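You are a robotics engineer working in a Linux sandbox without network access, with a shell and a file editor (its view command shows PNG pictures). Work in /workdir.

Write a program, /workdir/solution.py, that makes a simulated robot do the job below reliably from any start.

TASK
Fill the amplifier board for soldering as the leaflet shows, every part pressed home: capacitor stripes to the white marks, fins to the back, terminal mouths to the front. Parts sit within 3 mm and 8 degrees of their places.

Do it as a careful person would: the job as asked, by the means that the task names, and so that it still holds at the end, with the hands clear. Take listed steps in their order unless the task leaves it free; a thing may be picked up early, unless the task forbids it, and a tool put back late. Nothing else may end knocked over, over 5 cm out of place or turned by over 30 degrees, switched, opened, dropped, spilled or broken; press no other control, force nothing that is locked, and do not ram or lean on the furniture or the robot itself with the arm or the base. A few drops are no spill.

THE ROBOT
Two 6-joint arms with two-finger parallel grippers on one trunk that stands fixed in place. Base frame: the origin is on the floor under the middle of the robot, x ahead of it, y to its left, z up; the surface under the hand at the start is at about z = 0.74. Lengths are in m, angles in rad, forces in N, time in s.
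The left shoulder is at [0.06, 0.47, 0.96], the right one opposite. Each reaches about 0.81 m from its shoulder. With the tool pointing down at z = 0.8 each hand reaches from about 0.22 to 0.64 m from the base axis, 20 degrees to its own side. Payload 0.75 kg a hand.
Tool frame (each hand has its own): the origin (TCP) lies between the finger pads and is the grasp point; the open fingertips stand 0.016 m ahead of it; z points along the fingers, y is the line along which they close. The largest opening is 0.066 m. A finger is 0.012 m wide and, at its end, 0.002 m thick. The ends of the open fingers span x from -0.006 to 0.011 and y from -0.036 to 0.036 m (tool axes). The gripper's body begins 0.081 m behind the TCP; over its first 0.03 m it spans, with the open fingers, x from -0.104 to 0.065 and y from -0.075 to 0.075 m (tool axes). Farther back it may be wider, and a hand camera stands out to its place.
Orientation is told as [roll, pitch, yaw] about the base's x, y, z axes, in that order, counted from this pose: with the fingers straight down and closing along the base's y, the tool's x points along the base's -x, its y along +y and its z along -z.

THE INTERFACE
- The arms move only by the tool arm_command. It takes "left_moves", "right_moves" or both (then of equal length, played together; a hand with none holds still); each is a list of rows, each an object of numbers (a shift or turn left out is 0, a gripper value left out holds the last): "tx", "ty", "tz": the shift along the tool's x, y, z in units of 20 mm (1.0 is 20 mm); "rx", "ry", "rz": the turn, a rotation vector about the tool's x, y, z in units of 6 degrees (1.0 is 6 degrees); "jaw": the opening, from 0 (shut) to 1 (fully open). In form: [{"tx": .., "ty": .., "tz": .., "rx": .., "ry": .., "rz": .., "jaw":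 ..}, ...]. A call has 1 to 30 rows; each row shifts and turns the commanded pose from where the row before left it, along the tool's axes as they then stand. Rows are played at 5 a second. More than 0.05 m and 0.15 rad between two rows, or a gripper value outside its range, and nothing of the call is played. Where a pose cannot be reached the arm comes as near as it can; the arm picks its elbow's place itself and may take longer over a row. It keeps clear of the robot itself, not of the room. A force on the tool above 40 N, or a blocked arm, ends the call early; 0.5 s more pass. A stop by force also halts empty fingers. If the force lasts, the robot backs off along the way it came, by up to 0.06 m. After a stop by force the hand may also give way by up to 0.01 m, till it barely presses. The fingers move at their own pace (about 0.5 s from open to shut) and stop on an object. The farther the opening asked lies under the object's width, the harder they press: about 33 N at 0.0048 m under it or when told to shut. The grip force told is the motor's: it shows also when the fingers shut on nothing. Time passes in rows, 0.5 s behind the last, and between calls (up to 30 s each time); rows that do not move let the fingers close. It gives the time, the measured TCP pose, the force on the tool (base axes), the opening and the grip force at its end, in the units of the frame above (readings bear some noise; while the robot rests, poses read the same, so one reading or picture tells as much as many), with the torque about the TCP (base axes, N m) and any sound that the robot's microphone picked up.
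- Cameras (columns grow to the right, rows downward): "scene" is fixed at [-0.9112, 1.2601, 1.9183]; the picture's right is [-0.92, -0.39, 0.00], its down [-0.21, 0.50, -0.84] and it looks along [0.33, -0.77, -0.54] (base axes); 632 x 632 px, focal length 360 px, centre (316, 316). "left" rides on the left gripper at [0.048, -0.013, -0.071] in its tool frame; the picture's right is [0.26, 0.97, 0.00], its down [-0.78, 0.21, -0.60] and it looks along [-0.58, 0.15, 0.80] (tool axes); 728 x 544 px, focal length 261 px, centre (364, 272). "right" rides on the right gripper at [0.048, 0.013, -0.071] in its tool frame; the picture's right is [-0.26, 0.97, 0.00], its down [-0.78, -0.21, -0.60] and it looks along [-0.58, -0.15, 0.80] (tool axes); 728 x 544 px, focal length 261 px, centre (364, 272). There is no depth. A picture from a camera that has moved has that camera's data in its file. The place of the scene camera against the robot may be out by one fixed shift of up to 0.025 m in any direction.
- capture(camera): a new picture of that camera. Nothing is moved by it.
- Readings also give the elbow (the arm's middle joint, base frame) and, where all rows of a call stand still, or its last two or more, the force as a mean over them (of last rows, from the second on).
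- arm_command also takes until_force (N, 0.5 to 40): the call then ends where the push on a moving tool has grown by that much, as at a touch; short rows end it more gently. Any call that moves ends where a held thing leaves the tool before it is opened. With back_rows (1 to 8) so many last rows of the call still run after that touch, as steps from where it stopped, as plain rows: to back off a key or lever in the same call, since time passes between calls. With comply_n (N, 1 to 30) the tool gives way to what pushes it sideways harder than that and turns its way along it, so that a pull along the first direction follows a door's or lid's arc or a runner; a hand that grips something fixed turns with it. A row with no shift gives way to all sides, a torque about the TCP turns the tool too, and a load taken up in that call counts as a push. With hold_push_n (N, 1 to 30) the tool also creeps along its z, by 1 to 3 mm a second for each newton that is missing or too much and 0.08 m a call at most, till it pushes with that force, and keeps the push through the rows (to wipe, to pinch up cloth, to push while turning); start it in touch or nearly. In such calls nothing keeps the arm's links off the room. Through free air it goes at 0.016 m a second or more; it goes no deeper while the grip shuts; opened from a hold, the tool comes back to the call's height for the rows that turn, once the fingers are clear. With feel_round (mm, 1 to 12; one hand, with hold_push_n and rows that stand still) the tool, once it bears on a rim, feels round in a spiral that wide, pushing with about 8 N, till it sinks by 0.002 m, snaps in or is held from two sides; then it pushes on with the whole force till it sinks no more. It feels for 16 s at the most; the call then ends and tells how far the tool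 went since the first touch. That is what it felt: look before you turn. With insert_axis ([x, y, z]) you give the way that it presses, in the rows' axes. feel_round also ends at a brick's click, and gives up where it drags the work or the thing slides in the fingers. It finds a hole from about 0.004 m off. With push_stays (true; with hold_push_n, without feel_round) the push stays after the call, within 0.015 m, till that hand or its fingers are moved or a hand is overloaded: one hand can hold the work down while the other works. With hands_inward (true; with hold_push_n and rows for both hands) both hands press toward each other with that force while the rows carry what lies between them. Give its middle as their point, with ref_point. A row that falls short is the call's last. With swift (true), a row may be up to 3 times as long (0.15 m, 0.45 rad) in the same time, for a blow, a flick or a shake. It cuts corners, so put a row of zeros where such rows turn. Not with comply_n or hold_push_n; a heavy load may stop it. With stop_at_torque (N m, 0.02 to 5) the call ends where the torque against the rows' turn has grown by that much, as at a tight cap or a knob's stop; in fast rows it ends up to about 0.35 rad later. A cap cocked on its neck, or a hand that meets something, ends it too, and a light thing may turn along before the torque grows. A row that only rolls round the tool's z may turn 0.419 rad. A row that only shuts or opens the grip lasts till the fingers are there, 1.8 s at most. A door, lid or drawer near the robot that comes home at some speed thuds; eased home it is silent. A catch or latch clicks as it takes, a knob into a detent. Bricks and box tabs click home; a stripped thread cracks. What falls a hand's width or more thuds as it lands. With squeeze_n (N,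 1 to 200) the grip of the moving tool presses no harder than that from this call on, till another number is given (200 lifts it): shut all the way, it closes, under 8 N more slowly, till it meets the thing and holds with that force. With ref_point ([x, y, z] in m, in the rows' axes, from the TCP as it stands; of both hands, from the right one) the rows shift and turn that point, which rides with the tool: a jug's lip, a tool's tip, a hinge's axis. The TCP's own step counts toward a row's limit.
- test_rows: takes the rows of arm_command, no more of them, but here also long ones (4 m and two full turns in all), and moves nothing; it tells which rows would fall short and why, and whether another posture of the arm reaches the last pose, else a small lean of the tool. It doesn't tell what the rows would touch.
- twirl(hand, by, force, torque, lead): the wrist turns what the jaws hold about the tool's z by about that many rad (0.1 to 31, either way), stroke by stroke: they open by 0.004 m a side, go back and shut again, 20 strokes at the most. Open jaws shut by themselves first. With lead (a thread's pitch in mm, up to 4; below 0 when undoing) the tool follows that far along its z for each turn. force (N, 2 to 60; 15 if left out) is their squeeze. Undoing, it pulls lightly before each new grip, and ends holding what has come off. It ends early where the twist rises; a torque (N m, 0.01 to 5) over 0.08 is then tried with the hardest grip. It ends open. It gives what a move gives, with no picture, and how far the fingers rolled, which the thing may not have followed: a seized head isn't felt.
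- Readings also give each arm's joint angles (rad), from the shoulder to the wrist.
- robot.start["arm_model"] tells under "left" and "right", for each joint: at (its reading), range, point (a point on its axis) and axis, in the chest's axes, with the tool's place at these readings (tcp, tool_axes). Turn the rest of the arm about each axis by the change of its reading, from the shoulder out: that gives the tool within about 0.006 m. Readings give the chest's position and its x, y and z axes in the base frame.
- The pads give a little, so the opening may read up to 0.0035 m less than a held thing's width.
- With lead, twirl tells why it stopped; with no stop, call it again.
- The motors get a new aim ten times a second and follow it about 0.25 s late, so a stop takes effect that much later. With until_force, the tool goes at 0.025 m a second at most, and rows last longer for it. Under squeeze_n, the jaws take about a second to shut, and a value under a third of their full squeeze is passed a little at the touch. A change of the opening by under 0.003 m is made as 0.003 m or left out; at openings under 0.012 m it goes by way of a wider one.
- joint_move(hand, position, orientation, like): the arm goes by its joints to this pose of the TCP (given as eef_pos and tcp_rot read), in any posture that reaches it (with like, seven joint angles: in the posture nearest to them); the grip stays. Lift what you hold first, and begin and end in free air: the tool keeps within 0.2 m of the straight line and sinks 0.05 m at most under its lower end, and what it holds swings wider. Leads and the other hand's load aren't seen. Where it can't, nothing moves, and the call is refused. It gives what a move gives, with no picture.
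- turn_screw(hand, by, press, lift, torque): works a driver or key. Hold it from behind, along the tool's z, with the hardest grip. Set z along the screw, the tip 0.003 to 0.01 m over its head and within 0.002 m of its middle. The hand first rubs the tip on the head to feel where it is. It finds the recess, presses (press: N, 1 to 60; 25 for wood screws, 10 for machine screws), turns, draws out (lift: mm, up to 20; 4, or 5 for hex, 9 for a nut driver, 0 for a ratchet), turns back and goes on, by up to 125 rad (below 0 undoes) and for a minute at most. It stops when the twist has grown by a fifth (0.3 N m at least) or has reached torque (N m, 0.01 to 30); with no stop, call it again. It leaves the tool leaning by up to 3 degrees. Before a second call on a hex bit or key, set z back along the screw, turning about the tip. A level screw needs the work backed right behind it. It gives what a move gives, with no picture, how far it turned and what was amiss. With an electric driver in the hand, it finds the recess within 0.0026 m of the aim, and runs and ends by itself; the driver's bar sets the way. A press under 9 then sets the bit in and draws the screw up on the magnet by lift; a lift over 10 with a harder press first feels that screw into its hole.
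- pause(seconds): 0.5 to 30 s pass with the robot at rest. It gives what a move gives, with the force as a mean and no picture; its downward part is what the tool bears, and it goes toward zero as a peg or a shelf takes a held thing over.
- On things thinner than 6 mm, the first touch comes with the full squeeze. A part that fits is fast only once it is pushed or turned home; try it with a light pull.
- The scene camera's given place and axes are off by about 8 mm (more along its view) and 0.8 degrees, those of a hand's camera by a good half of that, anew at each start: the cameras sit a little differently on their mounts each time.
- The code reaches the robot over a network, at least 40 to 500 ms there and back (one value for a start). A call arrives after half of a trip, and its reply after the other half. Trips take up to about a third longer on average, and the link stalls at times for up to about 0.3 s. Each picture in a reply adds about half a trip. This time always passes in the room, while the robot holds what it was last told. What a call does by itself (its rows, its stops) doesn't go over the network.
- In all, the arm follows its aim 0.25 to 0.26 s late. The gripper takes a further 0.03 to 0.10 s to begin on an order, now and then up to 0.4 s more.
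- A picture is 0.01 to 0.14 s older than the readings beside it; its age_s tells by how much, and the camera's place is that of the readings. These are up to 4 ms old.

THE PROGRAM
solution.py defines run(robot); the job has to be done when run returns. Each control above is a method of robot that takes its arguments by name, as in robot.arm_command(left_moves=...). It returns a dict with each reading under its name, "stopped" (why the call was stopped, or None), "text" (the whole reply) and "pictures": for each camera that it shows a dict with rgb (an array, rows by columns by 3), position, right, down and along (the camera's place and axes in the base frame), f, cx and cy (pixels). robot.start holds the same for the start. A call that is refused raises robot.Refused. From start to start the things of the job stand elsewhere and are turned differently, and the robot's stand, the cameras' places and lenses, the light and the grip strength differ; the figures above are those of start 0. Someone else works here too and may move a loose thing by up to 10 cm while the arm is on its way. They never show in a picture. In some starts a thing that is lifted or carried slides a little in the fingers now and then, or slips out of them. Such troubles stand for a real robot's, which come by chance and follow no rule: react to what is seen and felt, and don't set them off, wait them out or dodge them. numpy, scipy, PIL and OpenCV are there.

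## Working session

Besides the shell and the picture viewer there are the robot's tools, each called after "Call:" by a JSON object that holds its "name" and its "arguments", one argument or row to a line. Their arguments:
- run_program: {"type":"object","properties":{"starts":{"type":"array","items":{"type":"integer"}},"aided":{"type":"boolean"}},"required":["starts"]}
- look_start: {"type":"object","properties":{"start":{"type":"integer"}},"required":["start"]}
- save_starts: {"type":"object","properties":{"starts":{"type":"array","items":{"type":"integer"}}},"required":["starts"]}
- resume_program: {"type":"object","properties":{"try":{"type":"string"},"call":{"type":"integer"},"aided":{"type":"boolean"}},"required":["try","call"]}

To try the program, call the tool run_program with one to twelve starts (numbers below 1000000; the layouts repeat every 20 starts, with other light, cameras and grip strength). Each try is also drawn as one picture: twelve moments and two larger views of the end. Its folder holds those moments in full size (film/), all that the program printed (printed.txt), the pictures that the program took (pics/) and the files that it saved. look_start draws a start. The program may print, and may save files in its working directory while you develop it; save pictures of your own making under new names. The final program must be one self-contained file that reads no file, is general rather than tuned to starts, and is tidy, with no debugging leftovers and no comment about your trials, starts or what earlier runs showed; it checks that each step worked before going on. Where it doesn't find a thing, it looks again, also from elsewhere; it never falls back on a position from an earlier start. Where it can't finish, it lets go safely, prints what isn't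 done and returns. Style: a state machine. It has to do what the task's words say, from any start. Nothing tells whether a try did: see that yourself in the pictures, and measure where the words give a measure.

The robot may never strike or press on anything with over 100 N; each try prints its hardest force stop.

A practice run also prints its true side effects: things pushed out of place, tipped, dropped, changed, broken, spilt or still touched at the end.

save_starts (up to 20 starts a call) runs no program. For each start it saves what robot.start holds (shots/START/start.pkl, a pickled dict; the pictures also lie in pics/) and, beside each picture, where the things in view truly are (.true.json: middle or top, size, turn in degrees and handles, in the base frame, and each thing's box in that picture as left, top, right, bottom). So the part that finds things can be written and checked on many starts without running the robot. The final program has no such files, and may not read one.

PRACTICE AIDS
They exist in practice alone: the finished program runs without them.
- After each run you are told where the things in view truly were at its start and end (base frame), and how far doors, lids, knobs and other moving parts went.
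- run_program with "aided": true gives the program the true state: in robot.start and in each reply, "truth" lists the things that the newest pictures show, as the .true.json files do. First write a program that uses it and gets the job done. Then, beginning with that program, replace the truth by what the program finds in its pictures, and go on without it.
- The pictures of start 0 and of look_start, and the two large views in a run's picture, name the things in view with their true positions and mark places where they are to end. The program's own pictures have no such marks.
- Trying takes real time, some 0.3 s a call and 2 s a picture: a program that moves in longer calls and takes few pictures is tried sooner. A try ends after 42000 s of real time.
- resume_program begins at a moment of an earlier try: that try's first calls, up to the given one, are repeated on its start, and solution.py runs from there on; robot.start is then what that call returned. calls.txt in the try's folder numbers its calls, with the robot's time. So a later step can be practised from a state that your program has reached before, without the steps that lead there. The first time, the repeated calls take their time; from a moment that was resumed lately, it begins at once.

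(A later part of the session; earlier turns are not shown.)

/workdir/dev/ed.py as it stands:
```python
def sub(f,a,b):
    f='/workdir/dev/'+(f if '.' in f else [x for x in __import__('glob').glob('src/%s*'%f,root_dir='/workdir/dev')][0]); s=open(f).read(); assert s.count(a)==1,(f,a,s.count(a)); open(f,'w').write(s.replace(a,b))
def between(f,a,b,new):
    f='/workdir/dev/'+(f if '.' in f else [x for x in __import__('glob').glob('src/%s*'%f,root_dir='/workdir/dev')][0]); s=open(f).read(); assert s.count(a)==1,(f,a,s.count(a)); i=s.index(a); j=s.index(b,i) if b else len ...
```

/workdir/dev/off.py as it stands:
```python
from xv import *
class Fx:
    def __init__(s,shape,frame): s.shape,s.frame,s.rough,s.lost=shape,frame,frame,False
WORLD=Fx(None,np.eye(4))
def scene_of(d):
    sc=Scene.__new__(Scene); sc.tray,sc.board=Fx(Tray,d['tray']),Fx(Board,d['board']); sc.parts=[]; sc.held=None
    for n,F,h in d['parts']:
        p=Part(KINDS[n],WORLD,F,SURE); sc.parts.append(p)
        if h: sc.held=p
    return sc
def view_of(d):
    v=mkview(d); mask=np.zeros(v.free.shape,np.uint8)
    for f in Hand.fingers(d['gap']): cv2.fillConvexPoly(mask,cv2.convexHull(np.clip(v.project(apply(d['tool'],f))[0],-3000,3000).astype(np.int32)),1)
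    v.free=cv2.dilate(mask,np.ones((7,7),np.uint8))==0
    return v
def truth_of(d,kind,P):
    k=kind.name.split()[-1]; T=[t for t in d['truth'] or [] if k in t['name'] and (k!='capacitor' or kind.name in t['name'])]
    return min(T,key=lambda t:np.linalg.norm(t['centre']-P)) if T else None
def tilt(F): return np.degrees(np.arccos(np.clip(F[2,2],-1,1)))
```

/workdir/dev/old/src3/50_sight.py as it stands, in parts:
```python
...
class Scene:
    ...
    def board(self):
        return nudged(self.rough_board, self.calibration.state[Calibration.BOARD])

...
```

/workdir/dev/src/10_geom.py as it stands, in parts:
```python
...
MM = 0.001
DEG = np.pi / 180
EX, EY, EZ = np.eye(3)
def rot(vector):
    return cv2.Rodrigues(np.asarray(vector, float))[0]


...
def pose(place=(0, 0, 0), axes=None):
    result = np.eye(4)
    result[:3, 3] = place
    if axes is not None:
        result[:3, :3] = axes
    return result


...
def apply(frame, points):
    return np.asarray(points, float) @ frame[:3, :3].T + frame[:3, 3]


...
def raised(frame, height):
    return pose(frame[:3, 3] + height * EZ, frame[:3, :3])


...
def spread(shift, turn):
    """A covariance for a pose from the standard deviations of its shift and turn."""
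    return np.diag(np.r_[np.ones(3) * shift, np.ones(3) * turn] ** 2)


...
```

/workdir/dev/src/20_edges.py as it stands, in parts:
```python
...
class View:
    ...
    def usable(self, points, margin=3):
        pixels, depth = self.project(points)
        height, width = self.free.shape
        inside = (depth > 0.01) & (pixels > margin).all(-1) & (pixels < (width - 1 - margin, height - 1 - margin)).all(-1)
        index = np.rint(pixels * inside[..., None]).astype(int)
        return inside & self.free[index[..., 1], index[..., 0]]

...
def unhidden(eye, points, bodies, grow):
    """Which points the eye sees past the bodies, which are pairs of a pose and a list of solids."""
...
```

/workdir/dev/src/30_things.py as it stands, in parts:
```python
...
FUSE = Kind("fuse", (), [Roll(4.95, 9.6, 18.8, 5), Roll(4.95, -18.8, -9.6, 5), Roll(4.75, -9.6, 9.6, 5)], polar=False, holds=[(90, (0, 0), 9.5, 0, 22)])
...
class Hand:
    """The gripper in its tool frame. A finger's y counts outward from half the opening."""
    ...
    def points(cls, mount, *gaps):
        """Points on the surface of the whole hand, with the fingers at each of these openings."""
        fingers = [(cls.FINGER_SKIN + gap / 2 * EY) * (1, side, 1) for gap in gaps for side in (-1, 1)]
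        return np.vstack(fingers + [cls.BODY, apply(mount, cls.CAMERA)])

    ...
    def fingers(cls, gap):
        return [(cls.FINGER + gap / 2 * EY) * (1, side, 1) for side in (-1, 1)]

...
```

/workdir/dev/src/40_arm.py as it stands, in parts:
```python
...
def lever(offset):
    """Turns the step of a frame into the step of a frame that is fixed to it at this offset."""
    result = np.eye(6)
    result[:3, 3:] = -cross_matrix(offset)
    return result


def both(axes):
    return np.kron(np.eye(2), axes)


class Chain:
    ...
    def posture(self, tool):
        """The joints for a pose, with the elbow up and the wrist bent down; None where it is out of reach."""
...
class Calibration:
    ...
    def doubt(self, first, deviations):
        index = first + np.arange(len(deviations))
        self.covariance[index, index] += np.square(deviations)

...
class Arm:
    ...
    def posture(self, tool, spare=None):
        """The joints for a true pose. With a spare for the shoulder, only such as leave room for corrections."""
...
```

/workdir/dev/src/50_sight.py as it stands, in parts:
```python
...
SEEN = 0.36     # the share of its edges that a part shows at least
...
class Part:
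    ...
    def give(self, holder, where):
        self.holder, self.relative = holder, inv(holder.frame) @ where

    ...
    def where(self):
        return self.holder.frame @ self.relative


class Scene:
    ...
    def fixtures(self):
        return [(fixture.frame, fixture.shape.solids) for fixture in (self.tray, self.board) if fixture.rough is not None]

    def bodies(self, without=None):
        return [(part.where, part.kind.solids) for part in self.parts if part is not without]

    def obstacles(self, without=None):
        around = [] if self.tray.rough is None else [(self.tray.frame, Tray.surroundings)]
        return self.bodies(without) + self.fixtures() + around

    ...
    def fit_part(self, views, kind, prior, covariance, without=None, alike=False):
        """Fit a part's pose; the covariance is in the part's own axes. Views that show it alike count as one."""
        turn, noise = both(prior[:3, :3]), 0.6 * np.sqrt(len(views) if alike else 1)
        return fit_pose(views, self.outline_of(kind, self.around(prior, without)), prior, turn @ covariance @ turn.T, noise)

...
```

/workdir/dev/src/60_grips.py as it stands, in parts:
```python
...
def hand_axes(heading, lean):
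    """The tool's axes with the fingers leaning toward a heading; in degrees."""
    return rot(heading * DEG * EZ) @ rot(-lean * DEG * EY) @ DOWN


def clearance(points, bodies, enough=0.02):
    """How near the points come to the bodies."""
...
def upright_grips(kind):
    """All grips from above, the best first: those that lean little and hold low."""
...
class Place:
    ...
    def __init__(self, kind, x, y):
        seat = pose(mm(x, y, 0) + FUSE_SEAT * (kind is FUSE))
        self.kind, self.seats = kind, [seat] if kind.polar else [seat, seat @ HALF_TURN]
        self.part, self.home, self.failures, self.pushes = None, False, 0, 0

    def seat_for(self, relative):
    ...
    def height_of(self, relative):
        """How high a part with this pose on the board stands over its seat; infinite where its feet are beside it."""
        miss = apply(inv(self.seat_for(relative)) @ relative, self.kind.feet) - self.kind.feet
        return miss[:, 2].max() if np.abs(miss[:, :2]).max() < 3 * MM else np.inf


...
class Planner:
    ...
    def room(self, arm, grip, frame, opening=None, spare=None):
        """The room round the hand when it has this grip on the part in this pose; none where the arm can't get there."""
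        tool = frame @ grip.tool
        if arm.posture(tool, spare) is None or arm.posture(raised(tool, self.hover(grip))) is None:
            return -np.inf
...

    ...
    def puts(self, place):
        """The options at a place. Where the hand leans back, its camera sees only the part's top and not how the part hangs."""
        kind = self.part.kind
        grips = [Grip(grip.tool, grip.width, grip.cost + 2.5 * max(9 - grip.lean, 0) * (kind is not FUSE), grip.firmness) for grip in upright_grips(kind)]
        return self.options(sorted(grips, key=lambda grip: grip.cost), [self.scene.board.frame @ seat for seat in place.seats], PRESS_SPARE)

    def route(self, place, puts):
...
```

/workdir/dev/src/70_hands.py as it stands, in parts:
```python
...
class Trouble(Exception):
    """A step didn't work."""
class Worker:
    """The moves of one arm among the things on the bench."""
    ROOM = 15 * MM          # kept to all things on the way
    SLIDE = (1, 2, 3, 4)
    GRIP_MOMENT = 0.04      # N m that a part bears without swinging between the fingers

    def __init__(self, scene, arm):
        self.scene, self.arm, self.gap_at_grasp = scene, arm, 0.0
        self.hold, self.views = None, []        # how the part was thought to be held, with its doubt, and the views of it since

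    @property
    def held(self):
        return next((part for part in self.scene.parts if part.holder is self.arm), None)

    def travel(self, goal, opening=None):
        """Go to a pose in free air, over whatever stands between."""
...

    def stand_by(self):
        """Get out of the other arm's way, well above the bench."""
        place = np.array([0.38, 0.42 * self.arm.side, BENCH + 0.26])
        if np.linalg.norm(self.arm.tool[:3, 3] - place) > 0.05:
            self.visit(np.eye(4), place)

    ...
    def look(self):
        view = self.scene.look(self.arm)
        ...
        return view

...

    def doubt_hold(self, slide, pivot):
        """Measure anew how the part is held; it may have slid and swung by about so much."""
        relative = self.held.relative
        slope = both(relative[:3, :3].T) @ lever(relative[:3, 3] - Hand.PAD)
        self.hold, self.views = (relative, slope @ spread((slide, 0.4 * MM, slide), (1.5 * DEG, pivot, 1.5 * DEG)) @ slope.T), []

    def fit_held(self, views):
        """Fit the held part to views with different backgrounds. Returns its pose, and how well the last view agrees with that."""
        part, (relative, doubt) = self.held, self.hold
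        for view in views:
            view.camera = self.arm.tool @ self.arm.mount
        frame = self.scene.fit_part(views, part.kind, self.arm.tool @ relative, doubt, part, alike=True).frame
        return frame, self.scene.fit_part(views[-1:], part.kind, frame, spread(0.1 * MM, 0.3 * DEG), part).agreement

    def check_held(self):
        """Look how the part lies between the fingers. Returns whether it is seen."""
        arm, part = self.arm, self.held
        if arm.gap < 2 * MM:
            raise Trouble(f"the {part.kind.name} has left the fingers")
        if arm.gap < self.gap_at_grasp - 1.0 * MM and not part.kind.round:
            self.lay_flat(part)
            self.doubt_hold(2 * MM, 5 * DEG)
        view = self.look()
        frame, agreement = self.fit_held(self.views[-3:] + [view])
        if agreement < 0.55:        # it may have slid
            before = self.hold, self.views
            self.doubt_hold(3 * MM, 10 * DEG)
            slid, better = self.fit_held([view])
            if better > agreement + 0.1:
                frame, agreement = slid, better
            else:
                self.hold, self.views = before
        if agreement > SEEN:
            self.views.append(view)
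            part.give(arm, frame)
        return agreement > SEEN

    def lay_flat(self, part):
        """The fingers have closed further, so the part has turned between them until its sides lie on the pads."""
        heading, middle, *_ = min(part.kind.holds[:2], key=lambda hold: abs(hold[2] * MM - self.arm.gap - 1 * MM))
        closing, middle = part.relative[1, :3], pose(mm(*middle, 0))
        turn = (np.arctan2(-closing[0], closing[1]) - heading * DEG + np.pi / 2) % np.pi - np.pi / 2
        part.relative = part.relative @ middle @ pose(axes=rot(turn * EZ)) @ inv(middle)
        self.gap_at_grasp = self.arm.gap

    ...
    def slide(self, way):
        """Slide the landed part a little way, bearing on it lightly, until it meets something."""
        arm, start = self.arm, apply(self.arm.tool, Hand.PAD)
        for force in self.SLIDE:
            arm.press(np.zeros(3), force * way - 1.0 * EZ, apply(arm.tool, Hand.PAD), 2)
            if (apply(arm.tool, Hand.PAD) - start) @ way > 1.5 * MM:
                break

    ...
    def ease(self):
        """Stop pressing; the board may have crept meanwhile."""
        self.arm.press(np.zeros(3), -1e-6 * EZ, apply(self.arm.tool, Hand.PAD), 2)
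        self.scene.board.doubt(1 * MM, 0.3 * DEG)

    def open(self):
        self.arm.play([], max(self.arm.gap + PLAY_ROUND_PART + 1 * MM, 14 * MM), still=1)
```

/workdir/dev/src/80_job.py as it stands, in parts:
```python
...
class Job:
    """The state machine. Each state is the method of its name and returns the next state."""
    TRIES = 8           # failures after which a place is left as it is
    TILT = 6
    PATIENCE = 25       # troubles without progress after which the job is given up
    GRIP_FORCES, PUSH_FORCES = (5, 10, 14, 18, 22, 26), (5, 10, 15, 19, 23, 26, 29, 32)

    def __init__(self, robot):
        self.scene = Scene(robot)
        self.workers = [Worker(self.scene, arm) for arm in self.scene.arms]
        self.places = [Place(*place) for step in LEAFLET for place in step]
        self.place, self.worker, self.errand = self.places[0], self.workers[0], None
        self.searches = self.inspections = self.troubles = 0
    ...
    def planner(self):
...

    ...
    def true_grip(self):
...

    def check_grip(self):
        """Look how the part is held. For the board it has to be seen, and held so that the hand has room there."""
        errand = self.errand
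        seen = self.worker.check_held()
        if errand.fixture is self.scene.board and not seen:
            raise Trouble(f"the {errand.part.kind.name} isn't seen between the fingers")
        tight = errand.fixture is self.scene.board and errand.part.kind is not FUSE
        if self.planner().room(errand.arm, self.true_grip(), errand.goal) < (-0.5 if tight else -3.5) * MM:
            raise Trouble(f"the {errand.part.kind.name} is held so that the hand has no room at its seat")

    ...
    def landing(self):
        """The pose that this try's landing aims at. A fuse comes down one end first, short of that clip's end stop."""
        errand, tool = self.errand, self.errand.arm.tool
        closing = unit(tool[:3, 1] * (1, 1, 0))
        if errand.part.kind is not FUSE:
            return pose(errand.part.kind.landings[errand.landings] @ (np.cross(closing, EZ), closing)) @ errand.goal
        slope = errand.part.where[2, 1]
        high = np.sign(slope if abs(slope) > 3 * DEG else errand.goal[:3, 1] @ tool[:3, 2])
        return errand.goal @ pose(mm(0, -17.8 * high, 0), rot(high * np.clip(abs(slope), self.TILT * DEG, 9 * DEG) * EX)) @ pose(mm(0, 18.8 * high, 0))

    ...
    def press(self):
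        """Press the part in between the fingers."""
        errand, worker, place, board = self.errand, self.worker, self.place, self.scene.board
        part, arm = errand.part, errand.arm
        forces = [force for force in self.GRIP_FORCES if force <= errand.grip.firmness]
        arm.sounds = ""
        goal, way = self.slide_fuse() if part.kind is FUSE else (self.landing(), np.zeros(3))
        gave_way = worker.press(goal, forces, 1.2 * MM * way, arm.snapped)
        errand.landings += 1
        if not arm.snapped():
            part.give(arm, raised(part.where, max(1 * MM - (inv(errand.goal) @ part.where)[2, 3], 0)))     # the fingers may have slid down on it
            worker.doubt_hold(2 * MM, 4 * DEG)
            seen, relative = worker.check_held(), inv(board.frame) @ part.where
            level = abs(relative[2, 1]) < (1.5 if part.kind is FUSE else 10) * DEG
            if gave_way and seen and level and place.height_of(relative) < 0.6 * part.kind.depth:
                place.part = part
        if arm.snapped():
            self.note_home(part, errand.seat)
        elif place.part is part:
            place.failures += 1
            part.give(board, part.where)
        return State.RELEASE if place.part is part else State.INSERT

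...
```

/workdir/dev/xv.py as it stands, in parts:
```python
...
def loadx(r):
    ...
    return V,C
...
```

View /tmp/m.png

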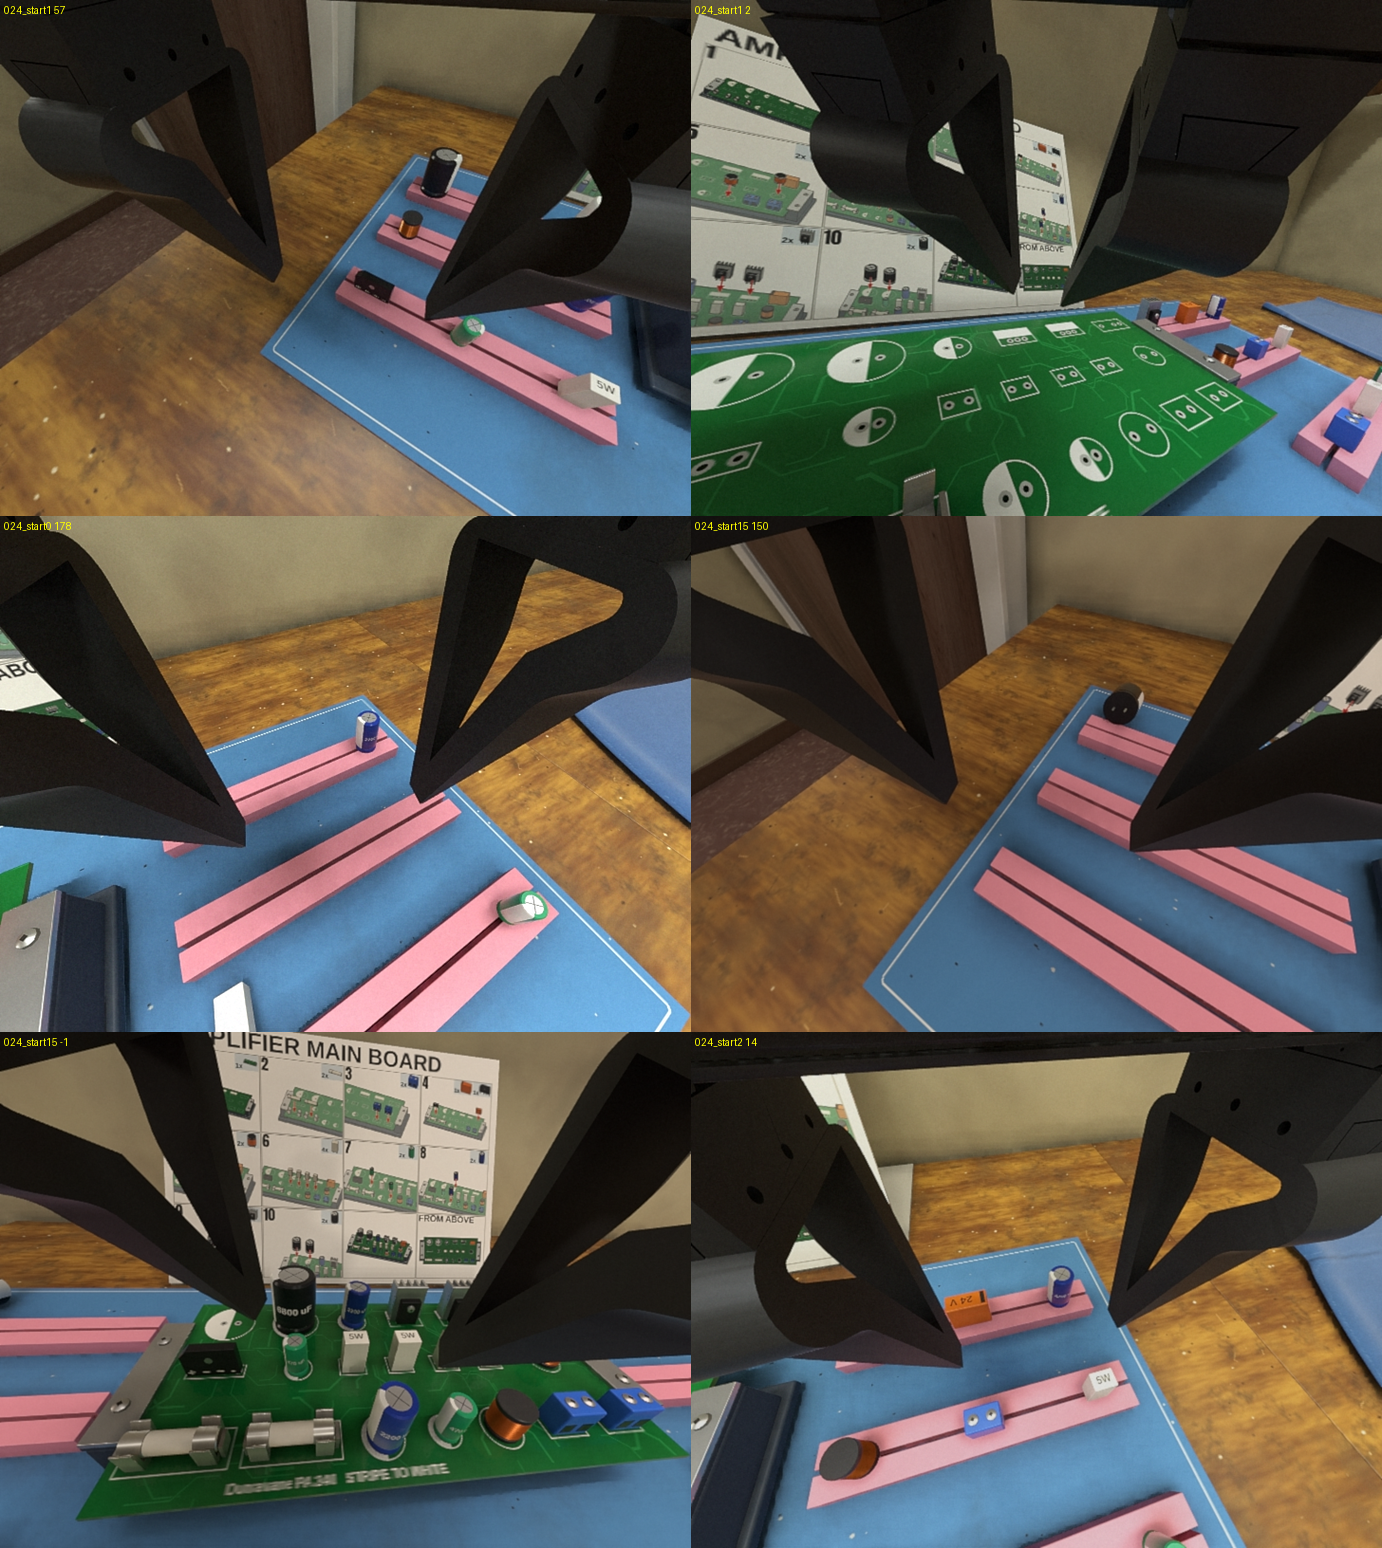

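```bash
cd /workdir/dev; cat > /tmp/e.py <<'E'
from ed import *
# fuse: learn from the end that stayed high
sub('80','''        return errand.goal @ pose(mm(0, -17.8 * high, 0), rot(high * np.clip(abs(slope), self.TILT * DEG, 9 * DEG) * EX)) @ pose(mm(0, 18.8 * high, 0))''',
'''        tilted = pose(mm(0, -18.2 * high, 0), rot(high * np.clip(abs(slope), 6 * DEG, 9 * DEG) * EX)) @ pose(mm(0, 18.8 * high, 0))
        return pose(self.place.offset) @ errand.goal @ tilted''')
sub('80','    TILT = 6\n','')
sub('60','self.part, self.home, self.failures, self.pushes = None, False, 0, 0','''self.part, self.home, self.failures, self.pushes = None, False, 0, 0
        self.offset = np.zeros(3)       # from where the seat seems to be to where failed tries say it is''')
sub('80','''            level = abs(relative[2, 1]) < (1.5 if part.kind is FUSE else 10) * DEG
            if gave_way and seen and level and place.height_of(relative) < 0.6 * part.kind.depth:
                place.part = part
''','''            if part.kind is FUSE and abs(relative[2, 1]) > 4.5 * DEG:      # one end lies on its stop
                place.offset -= 0.45 * MM * np.sign(relative[2, 1]) * part.where[:3, 1] * (1, 1, 0)
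            elif gave_way and seen and place.height_of(relative) < 4.2 * MM:
                place.part = part
''')
sub('80','''        tight = errand.fixture is self.scene.board and errand.part.kind is not FUSE
        if self.planner().room(errand.arm, self.true_grip(), errand.goal) < (-0.5 if tight else -3.5) * MM:''','''        goal = raised(self.landing(), -1.5 * MM) if errand.fixture is self.scene.board and errand.part.kind is FUSE else errand.goal
        if self.planner().room(errand.arm, self.true_grip(), goal) < (-0.5 if errand.fixture is self.scene.board else -3.5) * MM:''')
sub('60','''grip.firmness) for grip in upright_grips(kind)]
''','''grip.firmness) for grip in upright_grips(kind)
                 if grip.lean > -4 or kind is not FUSE]
''')
sub('70','for force in self.SLIDE:','for force in (1, 2, 3, 4):')
sub('70','    SLIDE = (1, 2, 3, 4)\n','')
between('70','    def doubt_hold(','    def lay_flat(','''    def doubt_hold(self, slide, pivot):
        """Measure anew how the part is held; it may have slid and swung by about so much."""
        self.hold, self.views = self.swung(0, slide, pivot), []

    def swung(self, angle, slide, pivot):
        """The held part's pose in the hand after a swing about the closing line, and a doubt of it."""
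        relative = pose(Hand.PAD, rot(angle * EY)) @ pose(-Hand.PAD) @ self.held.relative
        slope = both(relative[:3, :3].T) @ lever(relative[:3, 3] - Hand.PAD)
        return relative, slope @ spread((slide, 0.4 * MM, slide), (1.5 * DEG, pivot, 1.5 * DEG)) @ slope.T

    def fit_held(self, views, hold):
        """Fit the held part to views with different backgrounds. Returns how well the last view agrees with its pose, and that pose."""
        part, (relative, doubt) = self.held, hold
        for view in views:
            view.camera = self.arm.tool @ self.arm.mount
        frame = self.scene.fit_part(views, part.kind, self.arm.tool @ relative, doubt, part, alike=True).frame
        return self.scene.fit_part(views[-1:], part.kind, frame, spread(0.1 * MM, 0.3 * DEG), part).agreement, frame

    def check_held(self, swings=(0, -9, 9, -18, 18)):
        """Look how the part lies between the fingers. Returns whether it is seen."""
        arm, part = self.arm, self.held
        if arm.gap < 2 * MM:
            raise Trouble(f"the {part.kind.name} has left the fingers")
        if arm.gap < self.gap_at_grasp - 1.0 * MM and not part.kind.round:
            self.lay_flat(part)
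            self.doubt_hold(2 * MM, 5 * DEG)
        view = self.look()
        agreement, frame = self.fit_held(self.views[-3:] + [view], self.hold)
        if agreement < 0.55 or self.strained:        # it may have slid
            holds = [self.swung(angle * DEG, 3 * MM, 5 * DEG) for angle in swings]
            better, slid, hold = max((self.fit_held([view], hold) + (hold,) for hold in holds), key=lambda each: each[0])
            if better > agreement + 0.09:
                agreement, frame, self.hold, self.views = better, slid, hold, []
        self.strained = False
        if agreement > SEEN:
            self.views.append(view)
            part.give(arm, frame)
        return agreement > SEEN

''')
sub('70','def check_held(self, swings=(0, -9, 9, -18, 18)):','def check_held(self):')
sub('70','for angle in swings]','for angle in (0, -9, 9, -18, 18)]')
sub('70','self.scene, self.arm, self.gap_at_grasp = scene, arm, 0.0','self.scene, self.arm, self.gap_at_grasp, self.strained = scene, arm, 0.0, False')
sub('70','''        self.scene.board.doubt(1 * MM, 0.3 * DEG)
''','''        self.scene.board.doubt(1 * MM, 0.3 * DEG)
        self.strained = True
''')
sub('70','    def stand_by(self):','''    def look_round(self, point):
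        """Pictures of a point from all sides that the arm can get to, each from as near as there is room."""
        arm, views = self.arm, []
        ahead = np.degrees(np.arctan2(*(point - arm.shoulder)[1::-1]))
        for heading, lean in ((0, 0), (-80, 25), (-40, 38), (0, 42), (40, 38), (80, 25), (150, -35)):
            goals = (pose(point, rot(ahead * DEG * EZ) @ rot(-more * DEG * EY) @ hand_axes(heading, lean)) @ pose(-distance * EZ)
                     for distance in mm(60, 80, 105, 135) for more in (0, 12, 25))
            goal = next((goal for goal in goals if arm.posture(goal) is not None and
                         clearance(apply(goal, Hand.points(arm.mount, Hand.OPENING)), self.scene.obstacles()) > self.ROOM), None)
            if goal is not None:
                self.travel(goal, Hand.OPENING)
                views.append(self.look())
        return views

    def stand_by(self):''')
E
PYTHONPATH=. python3 /tmp/e.py
python3 - <<'E'
from off import *
V,_=loadx('024_start2'); d=V[-1]; sc=scene_of(d); 
S=[(-120,340,130,10,0),(-10,340,130,10,10),(60,260,130,-10,25),(-50,230,130,-20,0),(-150,190,130,0,0),(-140,70,130,-10,0),(-30,110,160,-20,10),(20,20,160,-30,25),(70,190,140,-75,15)]
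xs=np.arange(-240,200,20);ys=np.arange(-60,500,20)
P=apply(d['tray'],np.array([(x,y,6 if not(-55<x<75 and abs(y)<140) else 46) for x in xs for y in ys])*MM); n=np.zeros(len(P),int)
dl=[v for v in V if v['hand']=='left'][0]
for x,y,z,h,l in S:
    T=d['tray']@pose(mm(x,y,z),hand_axes(h,l)); e=dict(dl,tool=T,camera=T@dl['mount'],gap=0.066); v=view_of(e); eye=v.camera[:3,3]
    n+=v.usable(P)&(np.linalg.norm(P-eye,axis=1)<0.33)&unhidden(eye,P,sc.fixtures()+sc.bodies(),0)
for x,row in zip(xs,n.reshape(len(xs),-1)): print('%4d'%x,''.join(map(str,row)))
E
```

```text
-240 0000000000000011111111111111
-220 0000000111222222211111222111
-200 1111111222222222221122222211
-180 1112222222222222233222222211
-160 1122222222222223333322222111
-140 1122234443222333333322222111
-120 1222344444344444444332222222
-100 1222443433544444433223344222
 -80 2233444444645000000000333211
 -60 1123333334654000000000333321
 -40 0002020002455443345433333331
 -20 2222122124004334445543333333
   0 0230233224005000000000333332
  20 1121131333005433332322333332
  40 2332130350006665554434444311
  60 0202030020136600440000444400
  80 0001100001346000000000333220
 100 0012121224455564422322222222
 120 1113232335554443323222222222
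 140 1111233433554443333222222222
 160 1111233333333433332222222221
 180 1111123322222222223222222110
```

```bash
cd /workdir/dev; wc -l src/*; cat mk.sh; cat dbg.py; cat hook.py
```

```text
    11 src/00_head.py
    54 src/10_geom.py
   289 src/20_edges.py
   226 src/30_things.py
   323 src/40_arm.py
   280 src/50_sight.py
   217 src/60_grips.py
   259 src/70_hands.py
   397 src/80_job.py
  2056 total
#!/bin/bash
cd /workdir/dev; cat src/*.py "$@" > ../solution.py; cd ..; python3 -c "import solution"


# ---- development hooks
import pickle, time, os
np.set_printoptions(precision=1,suppress=True,linewidth=200)
class D: views=[]; calls=[]; truth=None; n=0; job=None; state=''; t0=time.time(); log=open('log.txt','w'); fits=[]
def say(*a): print(*a,file=D.log,flush=True)
class Rec:
    def __init__(s,robot): s.r=robot; s.start=robot.start; s.Refused=robot.Refused
    def __getattr__(s,k):
        def f(**kw):
            rep=getattr(s.r,k)(**kw); D.n+=1
            if rep.get('truth'): D.truth=rep['truth']
            extra=[l for l in rep['text'].split('\n') if not l.startswith(('left','right','chest','t:','taken','stops so far'))]
            if extra and extra!=['heard: snap']: say('     !',D.n,extra)
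            D.calls.append((k,kw,{a:b for a,b in rep.items() if a not in('pictures','truth','text')}))
            return rep
        return f
def gdesc(T):
    R=T[:3,:3]; return 'hd %.0f ln %.0f h %.0f'%(np.degrees(np.arctan2(-R[0,1],R[1,1])),np.degrees(np.arcsin(R[2,0]*-1)),apply(T,Hand.PAD)[2]*1e3)
def truth(part):
    c=apply(part.where,mm(0,0,10)); T=[t for t in (D.truth or []) if part.kind.name.split()[-1] in t['name'] and (part.kind.name.split()[-1]!='capacitor' or part.kind.name in t['name'])]
    if not T: return ''
    t=min(T,key=lambda t:np.linalg.norm(t['centre']-c)); return t['centre'][:2],t['yaw'],t['tilt'],t['foot_top_z'][0]
def wrap(cls,name):
    def deco(g):
        f=getattr(cls,name); setattr(cls,name,lambda s,*a,**k:g(f,s,*a,**k))
    return deco
for _st in State:
    if _st is State.DONE: continue
    def _g(f,s,_n=_st.name):
        D.state=_n; D.job=s; n=D.n
        try: r=f(s)
        except Trouble as t: say('  TROUBLE',_n,t,'call',D.n); raise
        if _n=='CHOOSE' and r is State.APPROACH:
            e=s.errand; say('%s %s %s %s %s -> %s call %d t %.0f'%(e.part.kind.name,s.place.seats[0][:2,3]*1e3,e.part.relative[:2,3]*1e3,e.arm.name,gdesc(e.grip.tool),'board' if e.fixture is s.scene.board else e.seat[:2,3]*1e3,D.n,time.time()-D.t0))
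        if _n=='STOCK': say('stock',len(s.scene.parts),D.n,round(time.time()-D.t0),' '.join('%s%.0f,%.0f%s'%(p.kind.name[:4],*(p.relative[:2,3]*1e3),'f'*int(p.relative[0,0]<0)) for p in s.scene.parts if p.holder is s.scene.tray))
        if _n in('PUSH','INSPECT','EXAMINE','RECOVER','LAY_DOWN'): say('  ',_n,'->',r.name,D.n,'home',sum(p.home for p in s.places))
        if _n in('RELEASE','STOCK','FINISH','RECOVER'): save()
        if _n=='CHOOSE' and D.n>1900: say('CUT'); return State.FINISH
        if _n=='PRESS' and r is State.RELEASE and not s.place.home: say('   released unsnapped')
        if _n=='RELEASE' and globals().get('LIMIT') and sum(p.home for p in s.places)>=LIMIT: return State.FINISH
        return r
    wrap(Job,_st.name.lower())(_g)
def save(): pickle.dump((D.views,D.calls),open('x.pkl','wb'))
def snap_parts(sc): return [(p.kind.name,p.where,isinstance(p.holder,Arm)) for p in sc.parts]
@wrap(Scene,'look')
def _(f,s,arm,fingers=False):
    c=inv(s.board.frame)@arm.tool; v=f(s,arm,fingers); D.moved=(apply(inv(s.board.frame)@arm.tool,Hand.PAD)-apply(c,Hand.PAD))*1e3; D.fits=[]
    D.look='v%d %s mv %.1f'%(len(D.views),'/'.join('%.2f'%x.agreement for x in v.fits),np.linalg.norm(D.moved))
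    D.views.append(dict(tag=D.state,camera=v.camera,gap=arm.gap,tool=arm.tool,f=v.f,hand=arm.name,truth=D.truth,n=D.n,board=s.board.frame,tray=s.tray.frame,parts=snap_parts(s),mount=arm.mount))
    if D.state in('SURVEY','STOCK') and (np.linalg.norm(D.moved)>3 or v.fits[-1].agreement<.5): say('   ',D.look,D.moved)
    return v
@wrap(Scene,'fit_part')
def _(f,s,*a,**k):
    r=f(s,*a,**k); D.fits.append('%.2f'%r.agreement); return r
def _seen(name):
    def g(f,s,*a,**k):
        part=a[0] if name=='spot' else s.held; F=part.relative
        try: return f(s,*a,**k)
        finally:
            d=difference(part.relative,F); D.views[-1]['parts']=snap_parts(s.scene)
            say('   %-5s'%D.state[:5].lower(),D.look,'fit','/'.join(D.fits),d[:3]*1e3,d[3:]/DEG,'gap %.1f'%(s.arm.gap*1e3),truth(part))
    wrap(Worker,name)(g)
_seen('spot'); _seen('check_held')
@wrap(Worker,'land')
def _(f,s,tool,point,height,leeway):
    n=D.n; go=s.go; ms=[]
    def g(goal,stride=20*MM,learn=True):
        go(goal,stride,learn)
        if stride==4*MM: ms.append('%.1f'%(np.hypot(*s.miss(tool,point)[:2])*1e3))
    s.go=g
    try: f(s,tool,point,height,leeway)
    finally: del s.go; say('     land',s.miss(tool,point)*1e3,'calls',D.n-n,'/'.join(ms))
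@wrap(Worker,'sink')
def _(f,s,goal):
    r=f(s,goal); say('     sink',s.miss(goal@inv(s.held.relative),Hand.PAD)*1e3); return r
@wrap(Worker,'pressing')
def _(f,s,tool,point,forces,drag,feet=None):
    ahead=unit(np.cross(tool[:3,1],EZ)); B=np.array([ahead,np.cross(EZ,ahead),EZ]); out=[]
    try:
        for force,h in f(s,tool,point,forces,drag,feet):
            out.append('%d:%.1f,%.1f,%.1f(%d)%s'%(force,*(B@s.miss(tool,point)*1e3),s.arm.force[2],'S'*s.arm.snapped())); yield force,h
    finally: say('     %s'%('inse' if feet is not None else 'push '+gdesc(D.job.errand.grip.tool)),*out)
def run(robot):
    try: Job(Rec(robot)).run()
    finally: save(); print('calls',D.n,'time',round(time.time()-D.t0))
LIMIT=2
@wrap(Worker,'slide')
def _(f,s,way):
    out=[]; p=s.arm.press; g=D.job.errand.goal; B=np.array([way,np.cross(EZ,way),EZ])
    def rec(*a):
        r=p(*a); out.append('%.1f,%.1f,%.1f(%d)'%(*(B@(apply(s.held.where,5*MM*EZ)-apply(g,5*MM*EZ))*1e3),s.arm.force[2])); return r
    out.append('%.1f,%.1f,%.1f(%d)'%(*(B@(apply(s.held.where,5*MM*EZ)-apply(g,5*MM*EZ))*1e3),s.arm.force[2]))
    s.arm.press=rec
    try: f(s,way)
    finally: del s.arm.press; say('     slide tilt %.1f'%(abs(s.held.where[2,1])/DEG),*out)
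@wrap(Job,'choose')
def _(f,s):
    return State.FINISH if D.n>450 else f(s)
```

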